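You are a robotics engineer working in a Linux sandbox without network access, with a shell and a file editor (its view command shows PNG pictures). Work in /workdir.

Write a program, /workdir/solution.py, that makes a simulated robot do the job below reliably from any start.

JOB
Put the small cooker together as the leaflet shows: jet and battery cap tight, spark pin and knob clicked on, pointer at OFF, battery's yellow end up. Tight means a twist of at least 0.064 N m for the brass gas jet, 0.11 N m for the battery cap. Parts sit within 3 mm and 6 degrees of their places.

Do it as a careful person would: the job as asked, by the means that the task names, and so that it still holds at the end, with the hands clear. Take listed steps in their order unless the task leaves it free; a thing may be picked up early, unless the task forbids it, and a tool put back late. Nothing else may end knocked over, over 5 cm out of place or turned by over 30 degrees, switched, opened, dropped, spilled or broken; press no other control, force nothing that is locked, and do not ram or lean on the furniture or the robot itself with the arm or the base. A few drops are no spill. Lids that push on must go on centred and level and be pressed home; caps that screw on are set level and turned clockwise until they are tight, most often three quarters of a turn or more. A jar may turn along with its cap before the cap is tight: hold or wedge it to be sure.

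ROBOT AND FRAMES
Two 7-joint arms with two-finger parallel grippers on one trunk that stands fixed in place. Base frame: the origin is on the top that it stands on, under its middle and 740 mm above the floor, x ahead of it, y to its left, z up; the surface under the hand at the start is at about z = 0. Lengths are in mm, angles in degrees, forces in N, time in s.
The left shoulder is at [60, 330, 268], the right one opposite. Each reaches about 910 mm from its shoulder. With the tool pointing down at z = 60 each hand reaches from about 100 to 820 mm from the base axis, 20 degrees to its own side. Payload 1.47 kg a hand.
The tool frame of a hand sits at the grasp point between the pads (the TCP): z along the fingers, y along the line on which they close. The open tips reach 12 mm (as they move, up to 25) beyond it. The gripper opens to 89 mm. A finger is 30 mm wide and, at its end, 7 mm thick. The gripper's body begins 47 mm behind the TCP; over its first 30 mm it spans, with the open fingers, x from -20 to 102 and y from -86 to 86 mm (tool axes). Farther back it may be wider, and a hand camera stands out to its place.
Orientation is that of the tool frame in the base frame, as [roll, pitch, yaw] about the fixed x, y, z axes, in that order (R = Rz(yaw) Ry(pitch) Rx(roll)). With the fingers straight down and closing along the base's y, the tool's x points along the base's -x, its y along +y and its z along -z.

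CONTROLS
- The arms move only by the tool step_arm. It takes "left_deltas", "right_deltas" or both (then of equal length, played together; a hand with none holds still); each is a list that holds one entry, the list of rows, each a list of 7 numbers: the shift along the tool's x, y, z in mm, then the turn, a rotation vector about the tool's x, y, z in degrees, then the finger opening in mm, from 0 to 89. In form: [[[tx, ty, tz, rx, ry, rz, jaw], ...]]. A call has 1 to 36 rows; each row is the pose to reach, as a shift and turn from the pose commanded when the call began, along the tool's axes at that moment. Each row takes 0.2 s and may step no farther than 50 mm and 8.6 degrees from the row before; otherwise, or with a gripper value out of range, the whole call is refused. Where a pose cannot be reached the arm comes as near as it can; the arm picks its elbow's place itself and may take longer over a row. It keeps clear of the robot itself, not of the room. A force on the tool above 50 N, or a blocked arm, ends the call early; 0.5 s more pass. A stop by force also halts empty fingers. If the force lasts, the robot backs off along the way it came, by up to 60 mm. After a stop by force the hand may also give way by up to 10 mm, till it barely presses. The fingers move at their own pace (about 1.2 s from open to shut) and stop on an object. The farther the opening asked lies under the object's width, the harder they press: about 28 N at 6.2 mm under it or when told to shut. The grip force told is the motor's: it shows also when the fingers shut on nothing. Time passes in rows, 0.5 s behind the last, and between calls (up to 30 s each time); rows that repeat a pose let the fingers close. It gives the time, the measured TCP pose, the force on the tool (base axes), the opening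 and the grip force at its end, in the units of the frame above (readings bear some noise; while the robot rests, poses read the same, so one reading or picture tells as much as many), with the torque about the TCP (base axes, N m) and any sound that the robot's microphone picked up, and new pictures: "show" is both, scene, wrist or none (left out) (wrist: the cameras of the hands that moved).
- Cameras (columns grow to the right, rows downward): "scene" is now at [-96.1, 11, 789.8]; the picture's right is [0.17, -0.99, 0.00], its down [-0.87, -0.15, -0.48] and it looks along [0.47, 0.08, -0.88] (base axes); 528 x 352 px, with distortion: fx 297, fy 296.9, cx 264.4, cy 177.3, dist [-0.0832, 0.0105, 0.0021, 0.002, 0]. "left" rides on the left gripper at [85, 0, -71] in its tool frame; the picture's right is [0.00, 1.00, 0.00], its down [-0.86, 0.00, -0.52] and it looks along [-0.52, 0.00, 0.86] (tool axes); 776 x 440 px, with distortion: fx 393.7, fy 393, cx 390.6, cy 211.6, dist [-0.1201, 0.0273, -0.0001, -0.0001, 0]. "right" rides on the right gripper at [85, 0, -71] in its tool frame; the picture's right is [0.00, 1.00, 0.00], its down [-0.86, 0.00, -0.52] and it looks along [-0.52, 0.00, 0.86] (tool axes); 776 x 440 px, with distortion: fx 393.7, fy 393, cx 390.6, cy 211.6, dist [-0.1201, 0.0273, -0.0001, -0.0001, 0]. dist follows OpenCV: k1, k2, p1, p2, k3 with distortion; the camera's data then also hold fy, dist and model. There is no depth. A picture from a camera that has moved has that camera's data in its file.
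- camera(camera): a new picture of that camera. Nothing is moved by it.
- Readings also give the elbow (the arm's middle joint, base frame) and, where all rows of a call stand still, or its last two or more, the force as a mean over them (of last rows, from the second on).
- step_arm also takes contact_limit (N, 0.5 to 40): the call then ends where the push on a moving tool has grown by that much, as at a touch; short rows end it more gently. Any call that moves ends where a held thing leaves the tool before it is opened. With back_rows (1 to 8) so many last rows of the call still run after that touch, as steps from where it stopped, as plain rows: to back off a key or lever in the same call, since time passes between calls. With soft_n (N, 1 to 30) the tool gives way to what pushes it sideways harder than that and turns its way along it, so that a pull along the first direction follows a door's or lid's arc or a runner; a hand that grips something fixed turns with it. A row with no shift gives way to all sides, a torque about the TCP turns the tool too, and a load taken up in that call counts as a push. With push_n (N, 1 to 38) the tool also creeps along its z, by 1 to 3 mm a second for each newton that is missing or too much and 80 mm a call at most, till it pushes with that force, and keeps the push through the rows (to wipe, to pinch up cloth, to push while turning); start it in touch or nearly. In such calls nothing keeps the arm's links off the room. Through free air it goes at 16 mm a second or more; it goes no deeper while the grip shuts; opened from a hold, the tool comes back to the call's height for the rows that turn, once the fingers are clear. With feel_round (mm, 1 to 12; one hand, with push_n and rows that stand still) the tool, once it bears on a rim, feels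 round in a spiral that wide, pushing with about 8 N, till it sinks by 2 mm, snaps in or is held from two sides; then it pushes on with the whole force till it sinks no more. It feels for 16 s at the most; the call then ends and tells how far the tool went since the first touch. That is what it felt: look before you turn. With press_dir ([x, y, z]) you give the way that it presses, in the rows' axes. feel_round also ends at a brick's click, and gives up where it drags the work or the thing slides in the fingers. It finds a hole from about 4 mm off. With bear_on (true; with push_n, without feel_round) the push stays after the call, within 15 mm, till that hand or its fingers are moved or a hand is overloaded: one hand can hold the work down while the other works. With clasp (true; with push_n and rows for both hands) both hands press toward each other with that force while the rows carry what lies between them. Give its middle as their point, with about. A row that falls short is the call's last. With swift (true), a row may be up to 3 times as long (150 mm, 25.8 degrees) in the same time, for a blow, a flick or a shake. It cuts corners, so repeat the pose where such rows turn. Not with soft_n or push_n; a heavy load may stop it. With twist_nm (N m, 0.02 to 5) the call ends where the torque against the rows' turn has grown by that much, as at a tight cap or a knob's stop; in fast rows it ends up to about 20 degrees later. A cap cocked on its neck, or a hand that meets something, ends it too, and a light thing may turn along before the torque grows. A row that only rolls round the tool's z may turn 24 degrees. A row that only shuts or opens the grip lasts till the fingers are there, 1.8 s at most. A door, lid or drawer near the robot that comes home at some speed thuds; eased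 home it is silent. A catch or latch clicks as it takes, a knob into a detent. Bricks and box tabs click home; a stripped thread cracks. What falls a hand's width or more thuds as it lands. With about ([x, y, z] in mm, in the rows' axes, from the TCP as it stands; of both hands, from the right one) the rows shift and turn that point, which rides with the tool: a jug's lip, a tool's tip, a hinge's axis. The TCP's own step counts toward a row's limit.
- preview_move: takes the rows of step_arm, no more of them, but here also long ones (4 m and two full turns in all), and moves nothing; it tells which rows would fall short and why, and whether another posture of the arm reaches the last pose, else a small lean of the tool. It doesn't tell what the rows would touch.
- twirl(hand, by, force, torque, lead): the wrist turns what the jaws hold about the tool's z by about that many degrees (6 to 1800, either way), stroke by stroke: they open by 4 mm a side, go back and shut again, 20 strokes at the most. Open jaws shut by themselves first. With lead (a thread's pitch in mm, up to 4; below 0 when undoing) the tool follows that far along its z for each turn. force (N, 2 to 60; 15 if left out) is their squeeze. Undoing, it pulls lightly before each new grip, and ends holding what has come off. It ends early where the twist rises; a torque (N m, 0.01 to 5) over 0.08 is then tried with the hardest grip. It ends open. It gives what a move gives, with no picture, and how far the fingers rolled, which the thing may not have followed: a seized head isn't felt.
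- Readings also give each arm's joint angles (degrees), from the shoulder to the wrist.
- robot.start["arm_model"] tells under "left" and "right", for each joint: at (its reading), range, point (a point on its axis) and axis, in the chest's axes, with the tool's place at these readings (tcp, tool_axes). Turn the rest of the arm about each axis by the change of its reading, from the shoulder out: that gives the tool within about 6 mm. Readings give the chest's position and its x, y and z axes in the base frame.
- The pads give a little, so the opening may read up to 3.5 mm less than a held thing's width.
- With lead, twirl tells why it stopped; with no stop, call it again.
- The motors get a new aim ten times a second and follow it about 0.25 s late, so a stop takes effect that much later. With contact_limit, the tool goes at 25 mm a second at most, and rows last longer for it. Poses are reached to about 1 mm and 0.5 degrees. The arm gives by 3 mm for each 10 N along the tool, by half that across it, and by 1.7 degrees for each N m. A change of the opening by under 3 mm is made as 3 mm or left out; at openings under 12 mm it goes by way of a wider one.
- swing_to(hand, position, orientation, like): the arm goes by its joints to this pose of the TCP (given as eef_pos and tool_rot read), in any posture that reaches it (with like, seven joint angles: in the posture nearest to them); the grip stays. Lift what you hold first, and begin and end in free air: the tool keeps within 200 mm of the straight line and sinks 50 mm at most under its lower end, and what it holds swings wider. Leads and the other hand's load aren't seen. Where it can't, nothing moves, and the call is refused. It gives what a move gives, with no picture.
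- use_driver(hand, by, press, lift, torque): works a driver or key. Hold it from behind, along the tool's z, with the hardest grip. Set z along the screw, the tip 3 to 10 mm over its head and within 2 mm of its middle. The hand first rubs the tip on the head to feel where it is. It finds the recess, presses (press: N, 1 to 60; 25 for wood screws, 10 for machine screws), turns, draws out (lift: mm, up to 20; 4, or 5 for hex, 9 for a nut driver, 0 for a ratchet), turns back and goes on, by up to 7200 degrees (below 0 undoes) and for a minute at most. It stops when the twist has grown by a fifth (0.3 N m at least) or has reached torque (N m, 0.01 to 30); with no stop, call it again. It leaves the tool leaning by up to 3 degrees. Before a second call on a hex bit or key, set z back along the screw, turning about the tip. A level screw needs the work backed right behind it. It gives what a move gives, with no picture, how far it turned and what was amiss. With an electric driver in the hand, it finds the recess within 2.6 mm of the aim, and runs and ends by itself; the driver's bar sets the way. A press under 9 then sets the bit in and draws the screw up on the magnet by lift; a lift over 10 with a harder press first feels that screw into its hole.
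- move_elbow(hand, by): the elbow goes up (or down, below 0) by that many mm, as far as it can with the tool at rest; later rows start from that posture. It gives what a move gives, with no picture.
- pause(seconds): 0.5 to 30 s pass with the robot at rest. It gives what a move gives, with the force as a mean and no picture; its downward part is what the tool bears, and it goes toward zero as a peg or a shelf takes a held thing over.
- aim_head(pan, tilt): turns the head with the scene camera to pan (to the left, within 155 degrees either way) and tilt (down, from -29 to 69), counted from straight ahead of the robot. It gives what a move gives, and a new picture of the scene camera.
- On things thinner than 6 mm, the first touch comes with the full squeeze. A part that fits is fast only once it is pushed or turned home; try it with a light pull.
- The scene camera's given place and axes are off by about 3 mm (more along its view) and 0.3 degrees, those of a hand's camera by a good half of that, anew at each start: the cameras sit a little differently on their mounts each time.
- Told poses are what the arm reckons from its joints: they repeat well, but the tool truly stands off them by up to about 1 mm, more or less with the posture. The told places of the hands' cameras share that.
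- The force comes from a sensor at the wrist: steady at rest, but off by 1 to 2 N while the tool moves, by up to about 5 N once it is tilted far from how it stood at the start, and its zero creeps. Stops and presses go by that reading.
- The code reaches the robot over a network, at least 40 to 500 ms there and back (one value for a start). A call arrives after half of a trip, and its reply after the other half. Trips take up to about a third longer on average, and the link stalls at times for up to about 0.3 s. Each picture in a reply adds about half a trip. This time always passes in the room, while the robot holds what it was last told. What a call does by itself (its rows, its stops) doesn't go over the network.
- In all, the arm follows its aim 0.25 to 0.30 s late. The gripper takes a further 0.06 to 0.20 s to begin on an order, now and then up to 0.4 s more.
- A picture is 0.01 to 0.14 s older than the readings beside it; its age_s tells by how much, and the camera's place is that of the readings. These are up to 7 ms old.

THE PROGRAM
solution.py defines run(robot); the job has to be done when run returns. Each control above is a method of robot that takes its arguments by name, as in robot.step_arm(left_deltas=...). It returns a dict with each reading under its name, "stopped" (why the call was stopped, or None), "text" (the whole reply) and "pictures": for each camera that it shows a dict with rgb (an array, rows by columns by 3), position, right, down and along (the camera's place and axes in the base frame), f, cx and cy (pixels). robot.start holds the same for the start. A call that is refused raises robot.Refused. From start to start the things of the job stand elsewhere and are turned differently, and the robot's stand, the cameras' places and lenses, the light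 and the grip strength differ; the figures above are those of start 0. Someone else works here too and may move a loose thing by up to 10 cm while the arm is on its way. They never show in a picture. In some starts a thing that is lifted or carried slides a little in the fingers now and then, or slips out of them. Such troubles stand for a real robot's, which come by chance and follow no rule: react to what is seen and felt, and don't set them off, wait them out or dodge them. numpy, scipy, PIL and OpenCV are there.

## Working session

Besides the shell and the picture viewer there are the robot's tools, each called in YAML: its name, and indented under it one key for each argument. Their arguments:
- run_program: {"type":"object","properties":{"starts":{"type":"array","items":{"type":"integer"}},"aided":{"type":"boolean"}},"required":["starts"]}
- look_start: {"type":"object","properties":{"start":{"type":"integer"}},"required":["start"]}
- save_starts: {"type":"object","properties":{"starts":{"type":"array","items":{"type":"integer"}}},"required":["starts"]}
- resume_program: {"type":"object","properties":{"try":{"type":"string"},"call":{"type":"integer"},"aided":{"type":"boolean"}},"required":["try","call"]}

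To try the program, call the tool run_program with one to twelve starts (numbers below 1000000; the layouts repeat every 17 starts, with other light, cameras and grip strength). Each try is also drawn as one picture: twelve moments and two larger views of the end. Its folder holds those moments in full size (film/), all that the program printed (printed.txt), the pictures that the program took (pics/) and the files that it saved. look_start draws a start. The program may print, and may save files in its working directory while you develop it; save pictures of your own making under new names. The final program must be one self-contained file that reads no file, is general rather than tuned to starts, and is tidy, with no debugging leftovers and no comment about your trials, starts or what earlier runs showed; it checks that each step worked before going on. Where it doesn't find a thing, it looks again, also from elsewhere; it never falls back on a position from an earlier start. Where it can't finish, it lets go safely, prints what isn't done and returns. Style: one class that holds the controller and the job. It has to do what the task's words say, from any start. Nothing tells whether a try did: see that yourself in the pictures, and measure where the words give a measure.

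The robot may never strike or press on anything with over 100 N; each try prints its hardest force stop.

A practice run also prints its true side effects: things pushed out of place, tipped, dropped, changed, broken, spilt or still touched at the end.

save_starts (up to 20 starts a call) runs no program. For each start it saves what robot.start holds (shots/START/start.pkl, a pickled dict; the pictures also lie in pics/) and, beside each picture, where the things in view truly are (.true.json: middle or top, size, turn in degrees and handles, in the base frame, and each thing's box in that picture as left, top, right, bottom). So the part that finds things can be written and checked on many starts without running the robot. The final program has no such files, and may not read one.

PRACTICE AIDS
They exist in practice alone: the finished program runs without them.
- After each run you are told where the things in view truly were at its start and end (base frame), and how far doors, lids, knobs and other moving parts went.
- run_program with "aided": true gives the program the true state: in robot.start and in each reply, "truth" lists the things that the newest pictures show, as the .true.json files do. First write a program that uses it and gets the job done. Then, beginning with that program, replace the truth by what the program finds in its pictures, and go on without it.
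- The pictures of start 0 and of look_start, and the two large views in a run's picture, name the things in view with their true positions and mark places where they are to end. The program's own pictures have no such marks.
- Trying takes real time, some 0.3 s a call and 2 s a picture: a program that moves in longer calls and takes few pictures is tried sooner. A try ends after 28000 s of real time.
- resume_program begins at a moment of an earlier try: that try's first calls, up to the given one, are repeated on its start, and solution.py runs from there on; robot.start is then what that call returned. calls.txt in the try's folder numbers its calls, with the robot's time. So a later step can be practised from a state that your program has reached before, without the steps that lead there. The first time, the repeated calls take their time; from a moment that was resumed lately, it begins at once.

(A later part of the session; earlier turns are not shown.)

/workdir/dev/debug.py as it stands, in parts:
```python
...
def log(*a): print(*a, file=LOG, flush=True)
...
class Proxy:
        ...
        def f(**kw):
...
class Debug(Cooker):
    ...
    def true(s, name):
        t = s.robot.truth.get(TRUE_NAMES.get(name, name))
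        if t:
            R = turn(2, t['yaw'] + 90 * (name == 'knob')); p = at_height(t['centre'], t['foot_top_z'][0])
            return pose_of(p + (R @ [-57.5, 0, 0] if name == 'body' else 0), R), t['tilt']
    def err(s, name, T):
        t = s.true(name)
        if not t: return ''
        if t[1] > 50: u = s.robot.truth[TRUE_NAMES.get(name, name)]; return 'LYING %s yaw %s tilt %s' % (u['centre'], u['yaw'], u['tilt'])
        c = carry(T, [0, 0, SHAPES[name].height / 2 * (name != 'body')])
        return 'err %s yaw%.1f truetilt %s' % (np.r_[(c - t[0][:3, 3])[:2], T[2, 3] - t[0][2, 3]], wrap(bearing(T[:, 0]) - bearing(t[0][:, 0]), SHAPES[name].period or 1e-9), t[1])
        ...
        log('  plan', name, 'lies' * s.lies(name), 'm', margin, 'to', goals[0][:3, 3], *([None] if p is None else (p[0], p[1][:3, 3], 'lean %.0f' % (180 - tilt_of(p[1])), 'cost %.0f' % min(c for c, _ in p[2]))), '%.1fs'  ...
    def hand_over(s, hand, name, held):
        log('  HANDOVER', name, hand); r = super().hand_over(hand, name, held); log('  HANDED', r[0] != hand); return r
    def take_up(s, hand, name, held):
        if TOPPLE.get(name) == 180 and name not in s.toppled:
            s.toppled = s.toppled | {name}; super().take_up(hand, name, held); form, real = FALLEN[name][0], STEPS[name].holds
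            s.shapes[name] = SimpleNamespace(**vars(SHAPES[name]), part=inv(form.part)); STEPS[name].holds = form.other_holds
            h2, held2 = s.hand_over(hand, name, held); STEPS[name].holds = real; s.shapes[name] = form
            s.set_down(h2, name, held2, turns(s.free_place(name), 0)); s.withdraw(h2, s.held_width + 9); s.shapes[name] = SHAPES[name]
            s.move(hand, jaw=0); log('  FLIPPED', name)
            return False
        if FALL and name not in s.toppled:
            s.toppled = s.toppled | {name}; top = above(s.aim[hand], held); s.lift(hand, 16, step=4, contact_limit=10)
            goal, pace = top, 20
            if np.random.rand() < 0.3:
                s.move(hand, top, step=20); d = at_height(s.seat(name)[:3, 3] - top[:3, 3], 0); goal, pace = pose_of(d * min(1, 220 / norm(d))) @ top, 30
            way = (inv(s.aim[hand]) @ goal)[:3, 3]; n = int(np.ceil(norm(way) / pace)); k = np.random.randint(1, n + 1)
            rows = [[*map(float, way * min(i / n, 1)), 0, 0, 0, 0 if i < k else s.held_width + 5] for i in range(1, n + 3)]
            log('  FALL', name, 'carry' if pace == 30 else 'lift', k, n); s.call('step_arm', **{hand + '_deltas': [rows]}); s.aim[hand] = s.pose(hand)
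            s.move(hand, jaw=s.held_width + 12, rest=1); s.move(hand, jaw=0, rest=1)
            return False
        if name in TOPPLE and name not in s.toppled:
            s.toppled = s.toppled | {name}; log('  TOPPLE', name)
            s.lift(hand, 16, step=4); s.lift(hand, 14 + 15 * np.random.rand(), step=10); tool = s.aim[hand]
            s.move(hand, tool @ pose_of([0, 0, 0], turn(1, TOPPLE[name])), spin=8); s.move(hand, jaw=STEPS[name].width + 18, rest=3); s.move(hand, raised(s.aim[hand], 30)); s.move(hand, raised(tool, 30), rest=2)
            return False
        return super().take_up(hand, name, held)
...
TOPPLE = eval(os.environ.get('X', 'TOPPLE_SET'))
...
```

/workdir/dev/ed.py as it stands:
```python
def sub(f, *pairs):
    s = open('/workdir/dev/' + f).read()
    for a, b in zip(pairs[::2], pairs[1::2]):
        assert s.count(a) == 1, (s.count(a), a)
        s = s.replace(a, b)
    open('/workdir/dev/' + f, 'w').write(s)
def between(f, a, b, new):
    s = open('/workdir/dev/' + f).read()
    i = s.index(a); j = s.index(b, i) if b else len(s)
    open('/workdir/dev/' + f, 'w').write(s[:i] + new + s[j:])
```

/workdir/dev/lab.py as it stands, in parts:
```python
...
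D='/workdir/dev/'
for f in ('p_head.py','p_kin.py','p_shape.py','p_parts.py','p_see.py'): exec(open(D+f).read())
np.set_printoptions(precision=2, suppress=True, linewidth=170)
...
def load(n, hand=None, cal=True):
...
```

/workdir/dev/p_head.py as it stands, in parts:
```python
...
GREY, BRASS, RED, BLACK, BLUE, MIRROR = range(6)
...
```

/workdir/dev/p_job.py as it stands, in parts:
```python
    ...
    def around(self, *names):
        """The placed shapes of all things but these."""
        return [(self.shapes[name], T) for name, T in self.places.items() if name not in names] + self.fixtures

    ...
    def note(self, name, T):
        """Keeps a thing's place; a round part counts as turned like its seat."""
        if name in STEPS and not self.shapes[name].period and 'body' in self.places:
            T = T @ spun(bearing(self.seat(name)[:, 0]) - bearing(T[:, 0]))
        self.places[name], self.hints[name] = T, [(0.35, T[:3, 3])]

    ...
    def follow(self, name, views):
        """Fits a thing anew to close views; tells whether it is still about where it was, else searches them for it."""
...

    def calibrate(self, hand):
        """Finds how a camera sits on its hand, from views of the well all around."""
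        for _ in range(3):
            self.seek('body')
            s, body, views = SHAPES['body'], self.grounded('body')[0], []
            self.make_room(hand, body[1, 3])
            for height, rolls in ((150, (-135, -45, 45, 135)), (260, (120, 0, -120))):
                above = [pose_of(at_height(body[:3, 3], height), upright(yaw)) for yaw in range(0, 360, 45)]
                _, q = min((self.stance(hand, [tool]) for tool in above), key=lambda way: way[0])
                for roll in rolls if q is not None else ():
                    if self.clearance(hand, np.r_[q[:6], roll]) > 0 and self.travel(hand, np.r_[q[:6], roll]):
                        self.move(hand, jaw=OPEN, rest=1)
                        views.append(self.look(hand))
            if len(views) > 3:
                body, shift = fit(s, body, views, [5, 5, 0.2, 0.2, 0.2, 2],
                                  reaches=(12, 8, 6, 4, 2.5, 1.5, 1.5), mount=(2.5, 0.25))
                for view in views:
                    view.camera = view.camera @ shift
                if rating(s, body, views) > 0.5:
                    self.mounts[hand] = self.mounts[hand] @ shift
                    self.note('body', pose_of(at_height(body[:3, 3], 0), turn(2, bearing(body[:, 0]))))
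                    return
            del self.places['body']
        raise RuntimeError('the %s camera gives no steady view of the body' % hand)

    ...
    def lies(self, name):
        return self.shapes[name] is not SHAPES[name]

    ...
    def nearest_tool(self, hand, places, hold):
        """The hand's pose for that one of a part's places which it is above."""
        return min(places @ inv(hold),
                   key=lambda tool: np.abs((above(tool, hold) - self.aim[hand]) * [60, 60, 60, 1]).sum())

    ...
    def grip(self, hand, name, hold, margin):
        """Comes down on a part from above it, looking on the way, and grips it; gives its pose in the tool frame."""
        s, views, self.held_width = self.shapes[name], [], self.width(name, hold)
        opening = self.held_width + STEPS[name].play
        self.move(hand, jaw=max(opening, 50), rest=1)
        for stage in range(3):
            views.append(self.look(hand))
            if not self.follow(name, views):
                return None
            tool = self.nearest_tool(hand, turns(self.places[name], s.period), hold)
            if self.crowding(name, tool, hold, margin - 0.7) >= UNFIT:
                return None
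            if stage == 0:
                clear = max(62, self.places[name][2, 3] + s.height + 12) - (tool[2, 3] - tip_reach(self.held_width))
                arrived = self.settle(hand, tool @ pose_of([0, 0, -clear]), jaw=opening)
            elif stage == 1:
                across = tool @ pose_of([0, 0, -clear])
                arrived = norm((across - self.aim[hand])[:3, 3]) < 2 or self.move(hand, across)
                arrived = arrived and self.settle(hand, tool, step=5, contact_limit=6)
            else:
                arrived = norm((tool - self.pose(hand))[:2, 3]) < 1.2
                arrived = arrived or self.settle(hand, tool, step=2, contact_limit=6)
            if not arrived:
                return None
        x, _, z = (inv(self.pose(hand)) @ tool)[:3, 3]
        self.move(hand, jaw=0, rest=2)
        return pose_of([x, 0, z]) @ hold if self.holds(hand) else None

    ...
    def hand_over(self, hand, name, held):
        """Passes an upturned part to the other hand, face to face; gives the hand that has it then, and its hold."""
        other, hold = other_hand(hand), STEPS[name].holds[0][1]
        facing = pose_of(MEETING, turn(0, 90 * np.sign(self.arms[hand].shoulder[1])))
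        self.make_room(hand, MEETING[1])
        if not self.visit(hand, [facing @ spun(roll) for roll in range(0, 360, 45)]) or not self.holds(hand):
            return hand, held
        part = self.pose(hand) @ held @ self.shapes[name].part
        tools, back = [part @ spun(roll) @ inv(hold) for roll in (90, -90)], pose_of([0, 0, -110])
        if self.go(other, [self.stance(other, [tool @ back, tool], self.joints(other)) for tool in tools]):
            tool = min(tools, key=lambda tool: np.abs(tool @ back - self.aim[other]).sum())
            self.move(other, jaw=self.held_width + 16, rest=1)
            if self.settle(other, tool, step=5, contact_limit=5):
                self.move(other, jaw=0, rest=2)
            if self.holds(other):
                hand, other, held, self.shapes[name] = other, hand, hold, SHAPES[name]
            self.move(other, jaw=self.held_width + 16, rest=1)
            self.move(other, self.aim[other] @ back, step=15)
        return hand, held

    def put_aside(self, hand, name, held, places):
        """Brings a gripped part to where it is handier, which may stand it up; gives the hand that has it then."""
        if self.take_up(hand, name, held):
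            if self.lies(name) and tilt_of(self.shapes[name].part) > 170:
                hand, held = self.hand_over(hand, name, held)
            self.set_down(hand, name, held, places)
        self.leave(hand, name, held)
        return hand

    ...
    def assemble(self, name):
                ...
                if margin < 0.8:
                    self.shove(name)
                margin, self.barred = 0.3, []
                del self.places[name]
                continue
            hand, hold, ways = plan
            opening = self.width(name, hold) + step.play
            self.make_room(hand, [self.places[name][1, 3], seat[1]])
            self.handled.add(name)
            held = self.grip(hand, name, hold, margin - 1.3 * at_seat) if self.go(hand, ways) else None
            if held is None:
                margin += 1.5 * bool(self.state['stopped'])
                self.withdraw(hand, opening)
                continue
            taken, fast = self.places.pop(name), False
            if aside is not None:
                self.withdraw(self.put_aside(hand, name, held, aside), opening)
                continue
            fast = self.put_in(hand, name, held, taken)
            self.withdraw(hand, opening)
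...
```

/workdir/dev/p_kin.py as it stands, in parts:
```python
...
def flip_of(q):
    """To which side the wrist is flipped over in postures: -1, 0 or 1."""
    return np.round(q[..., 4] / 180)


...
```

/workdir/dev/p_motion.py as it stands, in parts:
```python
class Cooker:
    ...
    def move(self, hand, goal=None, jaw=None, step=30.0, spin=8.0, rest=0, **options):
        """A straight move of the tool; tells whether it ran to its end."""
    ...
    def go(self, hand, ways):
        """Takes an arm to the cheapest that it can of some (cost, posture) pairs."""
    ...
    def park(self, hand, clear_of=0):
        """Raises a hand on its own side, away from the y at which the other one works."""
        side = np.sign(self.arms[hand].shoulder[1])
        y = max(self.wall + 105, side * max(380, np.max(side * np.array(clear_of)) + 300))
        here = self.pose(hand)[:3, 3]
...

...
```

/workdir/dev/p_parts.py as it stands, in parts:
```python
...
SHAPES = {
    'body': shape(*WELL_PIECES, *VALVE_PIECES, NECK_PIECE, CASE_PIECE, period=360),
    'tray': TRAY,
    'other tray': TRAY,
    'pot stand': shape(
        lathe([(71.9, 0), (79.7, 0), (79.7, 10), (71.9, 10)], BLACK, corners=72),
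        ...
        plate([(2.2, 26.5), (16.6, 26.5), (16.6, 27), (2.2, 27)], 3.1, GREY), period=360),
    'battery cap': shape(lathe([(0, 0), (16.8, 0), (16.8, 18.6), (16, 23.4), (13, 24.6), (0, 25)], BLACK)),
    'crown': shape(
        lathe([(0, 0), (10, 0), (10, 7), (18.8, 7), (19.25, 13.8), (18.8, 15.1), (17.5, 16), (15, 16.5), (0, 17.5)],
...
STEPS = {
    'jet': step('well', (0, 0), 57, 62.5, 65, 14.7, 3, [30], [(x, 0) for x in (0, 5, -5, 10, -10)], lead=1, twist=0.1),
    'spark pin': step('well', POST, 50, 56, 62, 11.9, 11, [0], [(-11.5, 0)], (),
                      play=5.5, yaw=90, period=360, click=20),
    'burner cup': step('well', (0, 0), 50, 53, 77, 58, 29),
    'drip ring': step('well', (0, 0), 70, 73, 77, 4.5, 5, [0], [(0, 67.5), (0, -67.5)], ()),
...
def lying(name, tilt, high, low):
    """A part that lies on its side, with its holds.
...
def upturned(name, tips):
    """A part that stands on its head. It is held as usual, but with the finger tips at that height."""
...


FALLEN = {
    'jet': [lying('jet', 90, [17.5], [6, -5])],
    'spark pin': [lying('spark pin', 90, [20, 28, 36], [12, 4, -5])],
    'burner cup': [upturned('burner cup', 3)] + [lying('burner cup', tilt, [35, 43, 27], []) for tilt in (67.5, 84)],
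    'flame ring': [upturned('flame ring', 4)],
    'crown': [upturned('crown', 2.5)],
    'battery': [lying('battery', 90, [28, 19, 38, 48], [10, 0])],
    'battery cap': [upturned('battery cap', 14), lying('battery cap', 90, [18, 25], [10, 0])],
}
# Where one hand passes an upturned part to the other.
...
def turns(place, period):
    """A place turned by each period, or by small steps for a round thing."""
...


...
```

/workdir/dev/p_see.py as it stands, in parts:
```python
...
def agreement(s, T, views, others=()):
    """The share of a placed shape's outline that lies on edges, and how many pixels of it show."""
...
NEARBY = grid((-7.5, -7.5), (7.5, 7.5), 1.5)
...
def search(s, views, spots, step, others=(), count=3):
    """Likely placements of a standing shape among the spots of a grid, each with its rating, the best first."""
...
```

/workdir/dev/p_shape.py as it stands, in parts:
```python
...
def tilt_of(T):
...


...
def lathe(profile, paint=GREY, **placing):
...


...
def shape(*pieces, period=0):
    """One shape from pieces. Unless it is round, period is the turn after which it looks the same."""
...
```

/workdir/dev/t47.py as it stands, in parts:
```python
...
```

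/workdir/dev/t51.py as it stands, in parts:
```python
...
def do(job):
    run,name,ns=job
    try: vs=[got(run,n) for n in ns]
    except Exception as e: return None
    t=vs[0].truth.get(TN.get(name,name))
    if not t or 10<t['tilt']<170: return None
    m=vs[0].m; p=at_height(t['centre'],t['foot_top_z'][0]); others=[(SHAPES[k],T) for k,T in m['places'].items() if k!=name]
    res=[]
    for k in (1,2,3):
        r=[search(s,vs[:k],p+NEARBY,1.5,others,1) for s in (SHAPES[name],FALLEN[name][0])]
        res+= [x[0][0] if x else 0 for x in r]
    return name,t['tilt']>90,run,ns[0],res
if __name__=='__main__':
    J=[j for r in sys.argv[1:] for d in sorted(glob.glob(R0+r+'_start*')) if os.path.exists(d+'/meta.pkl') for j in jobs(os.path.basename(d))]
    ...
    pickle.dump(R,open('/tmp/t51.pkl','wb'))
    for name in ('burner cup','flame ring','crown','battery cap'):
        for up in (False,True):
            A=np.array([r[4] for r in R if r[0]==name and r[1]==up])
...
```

View /tmp/a.png

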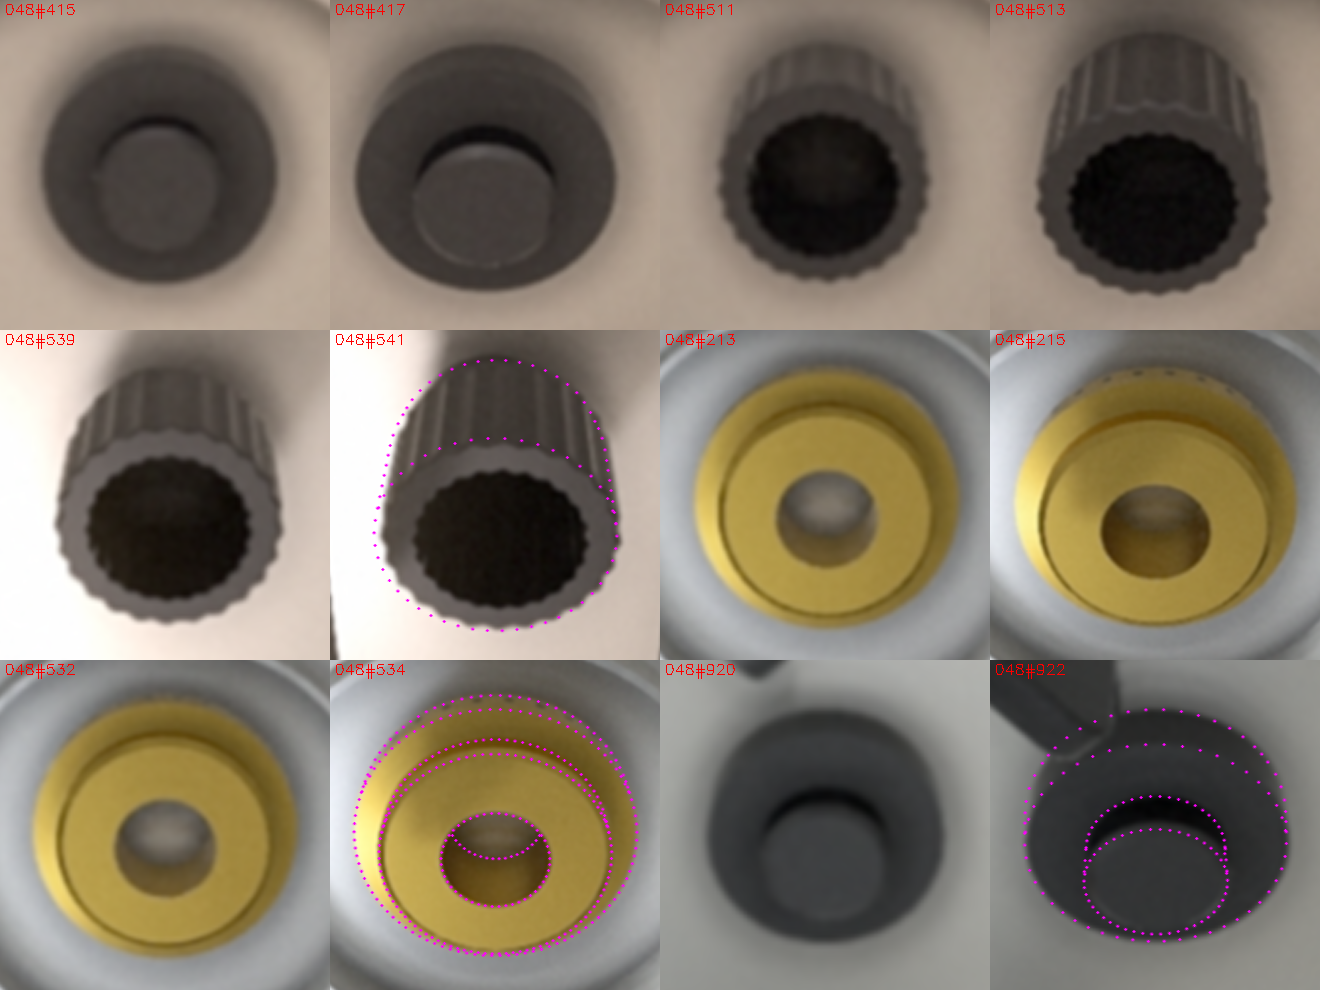

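```bash
cd /workdir/dev; python3 - <<'E'
from ed import *
sub('p_parts.py',"""    'battery cap': shape(lathe([(0, 0), (16.8, 0), (16.8, 18.6), (16, 23.4), (13, 24.6), (0, 25)], BLACK)),""",
"""    'battery cap': shape(
        lathe([(0, 21), (12, 21), (12, 0), (16.8, 0), (16.8, 18.6), (16, 23.4), (13, 24.6), (0, 25)], BLACK)),""")
s=open('t51.py').read()
s=s.replace("res+= [x[0][0] if x else 0 for x in r]","res+= [(lambda a,b:(a-0.5)*b)(*agreement(s,x[0][1],vs[:k],others)) if x else 0 for x,s in zip(r,(SHAPES[name],FALLEN[name][0]))]; rr+=[x[0][0] if x else 0 for x in r]").replace("res=[]","res=[]; rr=[]").replace("ns[0],res","ns[0],res+rr")
open('t51.py','w').write(s)
E
time python3 t51.py 048 047 046 041 040
```

```text
burner cup upright 47 diff min [ -628.23 -1585.91 -2872.73    -0.61    -0.63    -0.63] mean [ -488.71 -1323.66 -2383.21    -0.5     -0.53    -0.55] max [ -399.82  -999.02 -1780.35    -0.42    -0.42    -0.44]
burner cup upturned 1 diff min [ 408.71 1076.09 1914.41    0.39    0.41    0.38] mean [ 408.71 1076.09 1914.41    0.39    0.41    0.38] max [ 408.71 1076.09 1914.41    0.39    0.41    0.38]
flame ring upright 39 diff min [ -254.71  -595.61 -1270.6     -0.36    -0.4     -0.48] mean [-162.61 -478.23 -915.73   -0.28   -0.33   -0.35] max [-106.5  -400.36 -748.93   -0.22   -0.28   -0.27]
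flame ring upturned 3 diff min [ 94.15 259.14 444.55   0.     0.04   0.06] mean [109.93 292.2  481.34   0.02   0.05   0.07] max [126.31 330.21 520.29   0.03   0.07   0.07]
crown upright 37 diff min [-111.8  -340.27 -533.74   -0.33   -0.36   -0.36] mean [ -93.19 -216.98 -335.03   -0.27   -0.26   -0.23] max [ -73.   -190.36 -276.95   -0.15   -0.14   -0.14]
crown upturned 3 diff min [ -6.13 -19.29 -18.61  -0.11  -0.12  -0.11] mean [ 9.34 13.79 91.02 -0.07 -0.09 -0.  ] max [ 27.44  42.85 270.6   -0.03  -0.06   0.19]
battery cap upright 52 diff min [-134.25 -293.7  -519.09   -0.39   -0.38   -0.38] mean [ -83.72 -211.46 -378.77   -0.28   -0.28   -0.27] max [ -55.19 -161.01 -271.26   -0.14   -0.16   -0.15]
battery cap upturned 6 diff min [  6.27 -23.52 -13.15  -0.08  -0.12  -0.07] mean [46.86 60.26 76.76  0.   -0.03 -0.03] max [ 82.15 150.91 142.35   0.1    0.08   0.01]
real	2m4.205s
user	3m53.125s
sys	0m8.961s
```

```bash
cd /workdir/dev; mkdir -p bak48; cp p_*.py debug.py bak48/; python3 - <<'E'
from ed import *
sub('p_kin.py',"""    return np.round(q[..., 4] / 180)""","""    return np.sign(q[..., 4]) * (np.abs(q[..., 4]) - q[..., 5] > 90)""")
sub('p_parts.py',"""FALLEN = {
    'jet': [lying('jet', 90, [17.5], [6, -5])],
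    'spark pin': [lying('spark pin', 90, [20, 28, 36], [12, 4, -5])],
    'burner cup': [upturned('burner cup', 3)] + [lying('burner cup', tilt, [35, 43, 27], []) for tilt in (67.5, 84)],
    'flame ring': [upturned('flame ring', 4)],
    'crown': [upturned('crown', 2.5)],
    'battery': [lying('battery', 90, [28, 19, 38, 48], [10, 0])],
    'battery cap': [upturned('battery cap', 14), lying('battery cap', 90, [18, 25], [10, 0])],
}""","""UPTURNED = {name: upturned(name, tips)
            for name, tips in (('burner cup', 3), ('flame ring', 4), ('crown', 2.5), ('battery cap', 14))}
FALLEN = {
    'jet': [lying('jet', 90, [17.5], [6, -5])],
    'spark pin': [lying('spark pin', 90, [20, 28, 36], [12, 4, -5])],
    'burner cup': [UPTURNED['burner cup']] + [lying('burner cup', tilt, [35, 43, 27], []) for tilt in (67.5, 84)],
    'battery': [lying('battery', 90, [28, 19, 38, 48], [10, 0])],
    'battery cap': [lying('battery cap', 90, [18, 25], [10, 0])],
}""")
E
grep -n "FALLEN" p_*.py debug.py; python3 - <<'E'
import pickle,numpy as np
R=pickle.load(open('/tmp/t51.pkl','rb'))
for r in R:
    if r[1]: print(r[:4],np.round(r[4],2))
E
```

```text
p_job.py:87:            forms = [SHAPES[name], *FALLEN[name]] if name in FALLEN.keys() & self.handled else [self.shapes[name]]
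p_parts.py:167:FALLEN = {
debug.py:75:            s.toppled = s.toppled | {name}; super().take_up(hand, name, held); form, real = FALLEN[name][0], STEPS[name].holds
('crown', True, '048_start225', 415) [132.94 126.81 285.42 328.27 442.3  463.37   0.89   0.78   0.87   0.8
   0.83   0.74]
('battery cap', True, '048_start225', 511) [ 65.5  147.65 124.27 250.18 144.36 163.91   0.73   0.83   0.68   0.73
   0.62   0.59]
('battery cap', True, '048_start225', 539) [ 89.96  96.23 192.21 248.44 274.57 261.43   0.72   0.64   0.71   0.68
   0.69   0.61]
('battery cap', True, '048_start225', 568) [104.98 152.91 219.7  233.79 274.95 417.3    0.75   0.73   0.75   0.66
   0.69   0.69]
('flame ring', True, '048_start229', 213) [1.7902e+02 2.8836e+02 3.1337e+02 6.0061e+02 4.0138e+02 9.2167e+02
 8.0000e-01 8.1000e-01 7.2000e-01 7.6000e-01 6.6000e-01 7.3000e-01]
('flame ring', True, '048_start229', 532) [1.5561e+02 2.8192e+02 2.6501e+02 5.9522e+02 3.5567e+02 8.3484e+02
 7.7000e-01 8.0000e-01 6.9000e-01 7.6000e-01 6.4000e-01 7.1000e-01]
('crown', True, '048_start229', 920) [102.55 129.99 235.16 252.98 -28.99 241.61   0.81   0.78   0.83   0.74
   0.46   0.65]
('burner cup', True, '048_start232', 184) [-2.5455e+02  1.5416e+02 -7.6700e+02  3.0909e+02 -1.6629e+03  2.5150e+02
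  2.5000e-01  6.5000e-01  2.0000e-01  6.2000e-01  1.6000e-01  5.4000e-01]
('flame ring', True, '048_start232', 327) [1.2478e+02 2.1893e+02 2.7429e+02 5.3343e+02 3.5542e+02 7.9997e+02
 7.0000e-01 7.2000e-01 6.9000e-01 7.3000e-01 6.4000e-01 7.0000e-01]
('crown', True, '048_start232', 473) [124.66 131.37 283.35 264.06 437.7  419.09   0.85   0.78   0.85   0.73
   0.82   0.71]
('battery cap', True, '048_start232', 612) [ 59.28 137.03 119.47 270.38 181.51 305.88   0.71   0.81   0.67   0.75
   0.65   0.66]
('battery cap', True, '048_start232', 640) [ 97.33 128.43 186.   162.49 267.72 354.96   0.72   0.66   0.68   0.56
   0.65   0.61]
('battery cap', True, '048_start232', 659) [ 83.17 119.13 168.38 206.28 234.44 334.65   0.69   0.65   0.66   0.6
   0.63   0.61]
```

```bash
cd /workdir/dev; python3 - <<'E'
s=open('t51.py').read()
a=s.index("    res=[]; rr=[]"); b=s.index("if __name__")
s=s[:a]+"""    res=[]
    for s in (SHAPES[name],UPTURNED[name]):
        x=search(s,vs[:2],p+NEARBY,1.5,others,1); res+=agreement(s,x[0][1],vs[:2],others) if x else (0,0)
    return name,t['tilt']>90,run,ns[0],res,p
"""+s[b:s.index("    for name in ('burner cup','flame ring','crown','battery cap'):\n        for up")]
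open('t51.py','w').write(s)
E
time python3 t51.py 048 047 046 043 041 040 039 038; python3 - <<'E'
import pickle,numpy as np
np.set_printoptions(precision=2,suppress=True)
R=pickle.load(open('/tmp/t51.pkl','rb'))
for name in ('burner cup','flame ring','crown','battery cap'):
    for up in (False,True):
        A=np.array([r[4] for r in R if r[0]==name and r[1]==up]); 
        d=((A[:,2]-0.5)*A[:,3]-(A[:,0]-0.5)*A[:,1])/A[:,1]
        print(name,up,len(A),'min',A.min(0),'max',A.max(0),'d',np.sort(d)[:3],np.sort(d)[-3:], 'high',sum(r[5][2]>10 for r in R if r[0]==name and r[1]==up))
E
```

```text
burner cup False 60 min [   0.7  2284.59    0.12 1741.64] max [   0.91 2865.98    0.32 2174.4 ] d [-0.62 -0.61 -0.59] [-0.44 -0.43 -0.4 ] high 5
burner cup True 1 min [   0.22 2716.07    0.65 2060.59] max [   0.22 2716.07    0.65 2060.59] d [0.4] [0.4] high 0
flame ring False 53 min [   0.73 1281.61    0.4  1864.2 ] max [   0.88 1624.93    0.53 2575.37] d [-0.41 -0.4  -0.4 ] [-0.29 -0.29 -0.27] high 1
flame ring True 3 min [   0.69 1402.77    0.73 2279.66] max [   0.72 1422.47    0.76 2307.41] d [0.18 0.2  0.24] [0.18 0.2  0.24] high 0
crown False 50 min [   0.73  734.22    0.36 1060.95] max [   0.88  839.21    0.59 1151.16] d [-0.42 -0.39 -0.32] [-0.24 -0.24 -0.22] high 0
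crown True 3 min [   0.83  711.5     0.73 1046.34] max [   0.87  799.26    0.8  1127.76] d [-0.02  0.03  0.05] [-0.02  0.03  0.05] high 0
battery cap False 64 min [  0.71 662.55   0.42 949.92] max [   0.85  847.55    0.54 1308.32] d [-0.41 -0.38 -0.37] [-0.23 -0.23 -0.23] high 5
battery cap True 6 min [   0.67  690.76    0.63 1064.72] max [   0.76  834.89    0.75 1281.58] d [-0.03  0.02  0.05] [0.07 0.18 0.22] high 4
real	1m50.148s
user	3m22.306s
sys	0m12.180s
```

```bash
cd /workdir/dev; python3 - <<'E'
from ed import *
sub('p_job.py',"""    def calibrate(self, hand):""","""    def right_way_up(self, name, views):
        \"\"\"Tells whether close views bear out that a part stands on its foot, or on its head; else notes the other.

        Most edges of an upright part show on an upturned one too, so a tie speaks for the head.\"\"\"
        was, others, found = self.shapes[name], self.around(name), []
        if name not in UPTURNED or self.lies(name) and was is not UPTURNED[name]:
            return True
        for s, par in ((SHAPES[name], 0.5), (UPTURNED[name], 0.42)):
            for _, T in search(s, views, self.places[name][:3, 3] + NEARBY, 1.5, others, 1):
                share, shown = agreement(s, T, views, others)
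                found.append(((share - par) * shown, s, T))
        weight, s, T = max(found, key=lambda f: f[0], default=(0, was, None))
        if weight <= 0 or s is was:
            return True
        self.shapes[name] = s
        self.note(name, T)
        return False

    def calibrate(self, hand):""")
sub('p_job.py',"""            if not self.follow(name, views):
                return None
            tool = self.nearest_tool(hand, turns(self.places[name], s.period), hold)""","""            if not self.follow(name, views) or stage == 1 and not self.right_way_up(name, views):
                return None
            tool = self.nearest_tool(hand, turns(self.places[name], s.period), hold)""")
sub('p_job.py',"if name not in UPTURNED or self.lies(name) and was is not UPTURNED[name]:","if name not in UPTURNED.keys() & self.handled or self.lies(name) and was is not UPTURNED[name]:")
sub('p_job.py',"""            self.handled.add(name)
            held = self.grip(hand, name, hold, margin - 1.3 * at_seat) if self.go(hand, ways) else None
""","""            held = self.grip(hand, name, hold, margin - 1.3 * at_seat) if self.go(hand, ways) else None
            self.handled.add(name)
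""")
sub('p_job.py',"""            self.move(other, self.aim[other] @ back, step=15)
        return hand, held""","""            self.move(other, self.aim[other] @ back, step=15)
        self.park(hand)
        return hand, held""")
sub('p_job.py',"""            if self.lies(name) and tilt_of(self.shapes[name].part) > 170:""","""            if self.shapes[name] is UPTURNED.get(name):""")
sub('debug.py',"form, real = FALLEN[name][0], STEPS[name].holds","form, real = UPTURNED[name], STEPS[name].holds")
sub('debug.py',"s.shapes[name] = SimpleNamespace(**vars(SHAPES[name]), part=inv(form.part));","s.shapes[name] = SimpleNamespace(**vars(SHAPES[name]), part=inv(form.part));")
sub('debug.py',"    def hand_over(s,","""    def right_way_up(s, name, views):
        ok = super().right_way_up(name, views)
        if not ok: log('  WAYUP', name, 'now lies' if s.lies(name) else 'now upright', s.err(name, s.places[name])); print('wayup', name, s.lies(name), s.true(name) and s.true(name)[1])
        return ok
    def hand_over(s,""")
E
grep -n "def recognise" -A24 p_job.py | grep -n forms; cat t49.py | head -40
```

```text
9:87-            forms = [SHAPES[name], *FALLEN[name]] if name in FALLEN.keys() & self.handled else [self.shapes[name]]
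11:89-            found = [(rate - 0.06 * (s is not forms[0]), s, T) for s in forms if len(spots)
exec(open('t47.py').read().split("if __name__")[0])
from multiprocessing import Pool
def one(d):
    if not os.path.exists(d+'/state_jet.pkl'): return ''
    c=cooker(d+'/state_jet.pkl'); prev={}; out=[]; step=''; lines=open(d+'/log.txt').read().split('\n'); hops=[]; n=0; via=0; t=time.time()
    c.hop=lambda hand,a,b: hops.append(b) or True
    c.state=dict(c.state,stopped=None)
    for l,nx in zip(lines,lines[1:]):
        if l.startswith('STEP'): step=l[5:].split(' call')[0]
        m=re.match(r'\s+#(\d+) t\d+ (.) swing.*\[([-\d ]+)\]',l)
        if m and not re.match(r'\s+(#\d+ t\d+ %s swing|refused)'%m[2],nx):
            q=np.array(m[3].split(),float); h='left' if m[2]=='l' else 'right'
            if h in prev:
                c.state[h+'_joint angles']=prev[h]; hops.clear(); n+=1
                ok=c.travel(h,q); via+=len(hops)>1
                if not ok: out.append('   %s #%s %s %s -> %s back %.0f'%(step,m[1],h,prev[h],q,min(c.leg_cost(h,q,s) for s in c.stations(h,q[6:]))))
            prev[h]=q
    return '\n'.join(['%s wall %.0f n %d via %d %.2fs'%(d[-12:],c.wall,n,via,(time.time()-t)/n)]+out)
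if __name__=='__main__':
    for t in Pool(2).map(one,sorted(sum((glob.glob('/workdir/runs/%s_start*'%r) for r in sys.argv[1:]),[]))): print(t)
```

```bash
cd /workdir/dev; python3 - <<'E'
from ed import *
sub('p_job.py',"forms = [SHAPES[name], *FALLEN[name]] if name in FALLEN.keys() & self.handled else [self.shapes[name]]","forms = [SHAPES[name], *FALLEN.get(name, ())] if name in self.handled else [self.shapes[name]]")
E
./mk; time python3 t49.py 041; cat t50.py | head -30
```

```text
041_start120 wall -526 n 79 via 2 0.04s
041_start129 wall -779 n 66 via 5 0.04s
041_start133 wall -478 n 131 via 1 0.04s
041_start143 wall -578 n 109 via 0 0.05s
041_start148 wall -578 n 144 via 2 0.04s
041_start152 wall -676 n 177 via 1 0.05s
exec(open('t47.py').read().split("if __name__")[0])
c=cooker('/workdir/runs/047_start210/state_jet.pkl'); c.state=dict(c.state,stopped=None)
def hop(hand,a,b):
    hops.append(b.round().astype(int).tolist()); c.state[hand+'_joint angles']=b; return True
c.hop=hop
for wall in (-478,-700):
  c.wall=wall
  for M in ((360,0,260),(320,0,260)):
    for hand in HANDS:
      sg=1 if hand=='left' else -1
      facing=pose_of(M,turn(0,90*sg))
      for q0 in ([-9,-35,1,136,0,79,-99],[-61,-33,-18*sg,152,169*sg,-60,-160],[60,0,-20,127,0,54,60]):
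        for back in (0,110):
            c.state[hand+'_joint angles']=np.array(q0,float); hops=[]; c.barred=[]
            ok=c.visit(hand,[facing@spun(roll)@pose_of([0,0,-back]) for roll in (range(0,360,45) if not back else (45,225))])
            print(wall,M,hand,back,ok,len(c.barred),hops)
real	0m17.413s
user	0m31.605s
sys	0m0.137s
```

```bash
cd /workdir/dev; python3 t50.py | cut -c1-200
```

```text
-478 (360, 0, 260) left 0 True 0 [[1, -7, 17, 153, 106, 82, -57]]
-478 (360, 0, 260) left 110 True 0 [[-56, -14, 49, 155, 89, 103, -102]]
-478 (360, 0, 260) left 0 True 0 [[39, -23, -25, 140, 169, -61, -108], [7, -35, -2, 146, -1, 69, -160], [1, -7, 17, 153, 106, 82, -57]]
-478 (360, 0, 260) left 110 True 0 [[39, -23, -25, 140, 169, -61, -102], [7, -35, -2, 146, -1, 69, -131], [-56, -14, 49, 155, 89, 103, -102]]
-478 (360, 0, 260) left 0 True 0 [[1, -7, 17, 153, 106, 82, -12]]
-478 (360, 0, 260) left 110 True 0 [[-55, -14, 48, 155, 89, 103, 78]]
-478 (360, 0, 260) right 0 True 0 [[1, -7, 17, 153, 106, 82, -12]]
-478 (360, 0, 260) right 110 True 0 [[-57, -14, 50, 155, 89, 103, -12]]
-478 (360, 0, 260) right 0 True 0 [[1, -35, 3, 146, 2, 69, -12], [1, -7, 17, 153, 106, 82, -12]]
-478 (360, 0, 260) right 110 True 0 [[1, -35, 3, 146, 2, 69, -12], [-57, -14, 50, 155, 89, 103, -12]]
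-478 (360, 0, 260) right 0 True 0 [[1, -7, 17, 153, 106, 82, -12]]
-478 (360, 0, 260) right 110 True 0 [[-57, -14, 50, 155, 89, 103, -12]]
-478 (320, 0, 260) left 0 True 0 [[8, -15, 12, 160, 108, 81, -102]]
-478 (320, 0, 260) left 110 True 0 [[39, -24, -44, 164, 78, 78, -99]]
-478 (320, 0, 260) left 0 True 0 [[39, -23, -25, 140, 169, -61, -102], [7, -35, -2, 146, -1, 69, -102], [8, -15, 12, 160, 108, 81, -102]]
-478 (320, 0, 260) left 110 True 0 [[39, -23, -25, 140, 169, -61, -99], [7, -35, -2, 146, -1, 69, -99], [39, -24, -44, 164, 78, 78, -99]]
-478 (320, 0, 260) left 0 True 0 [[8, -15, 12, 160, 108, 81, -12]]
-478 (320, 0, 260) left 110 True 0 [[39, -24, -44, 164, 78, 78, 81]]
-478 (320, 0, 260) right 0 True 0 [[8, -15, 13, 160, 108, 81, -57]]
-478 (320, 0, 260) right 110 True 0 [[-80, -50, 68, 164, 102, 138, -9]]
-478 (320, 0, 260) right 0 True 0 [[1, -35, 3, 146, 2, 69, -160], [8, -15, 13, 160, 108, 81, -57]]
-478 (320, 0, 260) right 110 True 0 [[1, -35, 3, 146, 2, 69, -9], [-80, -50, 68, 164, 102, 138, -9]]
-478 (320, 0, 260) right 0 True 0 [[8, -15, 13, 160, 108, 81, -12]]
-478 (320, 0, 260) right 110 True 0 [[-80, -50, 68, 164, 102, 138, -9]]
-700 (360, 0, 260) left 0 True 0 [[1, -7, 17, 153, 106, 82, -57]]
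-700 (360, 0, 260) left 110 True 0 [[-56, -14, 49, 155, 89, 103, -102]]
-700 (360, 0, 260) left 0 True 0 [[39, -23, -25, 140, 169, -61, -108], [7, -35, -2, 146, -1, 69, -160], [1, -7, 17, 153, 106, 82, -57]]
-700 (360, 0, 260) left 110 True 0 [[39, -23, -25, 140, 169, -61, -102], [7, -35, -2, 146, -1, 69, -131], [-56, -14, 49, 155, 89, 103, -102]]
-700 (360, 0, 260) left 0 True 0 [[1, -7, 17, 153, 106, 82, -12]]
-700 (360, 0, 260) left 110 True 0 [[-55, -14, 48, 155, 89, 103, 78]]
-700 (360, 0, 260) right 0 True 0 [[1, -7, 17, 153, 106, 82, -12]]
-700 (360, 0, 260) right 110 True 0 [[-57, -14, 50, 155, 89, 103, -12]]
-700 (360, 0, 260) right 0 True 0 [[7, -35, -2, 146, -1, 69, -12], [1, -7, 17, 153, 106, 82, -12]]
-700 (360, 0, 260) right 110 True 0 [[7, -35, -2, 146, -1, 69, -12], [-57, -14, 50, 155, 89, 103, -12]]
-700 (360, 0, 260) right 0 True 0 [[1, -7, 17, 153, 106, 82, -12]]
-700 (360, 0, 260) right 110 True 0 [[-57, -14, 50, 155, 89, 103, -12]]
-700 (320, 0, 260) left 0 True 0 [[8, -15, 12, 160, 108, 81, -102]]
-700 (320, 0, 260) left 110 True 0 [[39, -24, -44, 164, 78, 78, -99]]
-700 (320, 0, 260) left 0 True 0 [[39, -23, -25, 140, 169, -61, -102], [7, -35, -2, 146, -1, 69, -102], [8, -15, 12, 160, 108, 81, -102]]
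-700 (320, 0, 260) left 110 True 0 [[39, -23, -25, 140, 169, -61, -99], [7, -35, -2, 146, -1, 69, -99], [39, -24, -44, 164, 78, 78, -99]]
-700 (320, 0, 260) left 0 True 0 [[8, -15, 12, 160, 108, 81, -12]]
-700 (320, 0, 260) left 110 True 0 [[39, -24, -44, 164, 78, 78, 81]]
-700 (320, 0, 260) right 0 True 0 [[8, -15, 13, 160, 108, 81, -57]]
-700 (320, 0, 260) right 110 True 0 [[39, -24, -44, 164, 78, 78, -9]]
-700 (320, 0, 260) right 0 True 0 [[7, -35, -2, 146, -1, 69, -160], [8, -15, 13, 160, 108, 81, -57]]
-700 (320, 0, 260) right 110 True 0 [[7, -35, -2, 146, -1, 69, -9], [39, -24, -44, 164, 78, 78, -9]]
-700 (320, 0, 260) right 0 True 0 [[8, -15, 13, 160, 108, 81, -12]]
-700 (320, 0, 260) right 110 True 0 [[39, -24, -44, 164, 78, 78, -9]]
```

```bash
cd /workdir/dev; python3 - <<'E'
from ed import *
sub('debug.py',"        if name in TOPPLE and name not in s.toppled:","        if TOPPLE.get(name) and name not in s.toppled:")
E
TOP="{'jet':35,'burner cup':180,'drip ring':0,'flame ring':180,'crown':180,'battery':35,'battery cap':180}" ./mk; tail -15 ../solution.py | head -5
```

```text
            if not TOPPLE and not DROP and not FALL: raise
            print('FAILED', e); log('  FAILED', e); s.places.pop(name, None); s.done[name] = STEPS[name].seat
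        if s.tries > 1 or s.extra: print(name, 'tries', s.tries, 'felt', s.extra)
T0 = time.time()
TOPPLE = {'jet':35,'burner cup':180,'drip ring':0,'flame ring':180,'crown':180,'battery':35,'battery cap':180}
```

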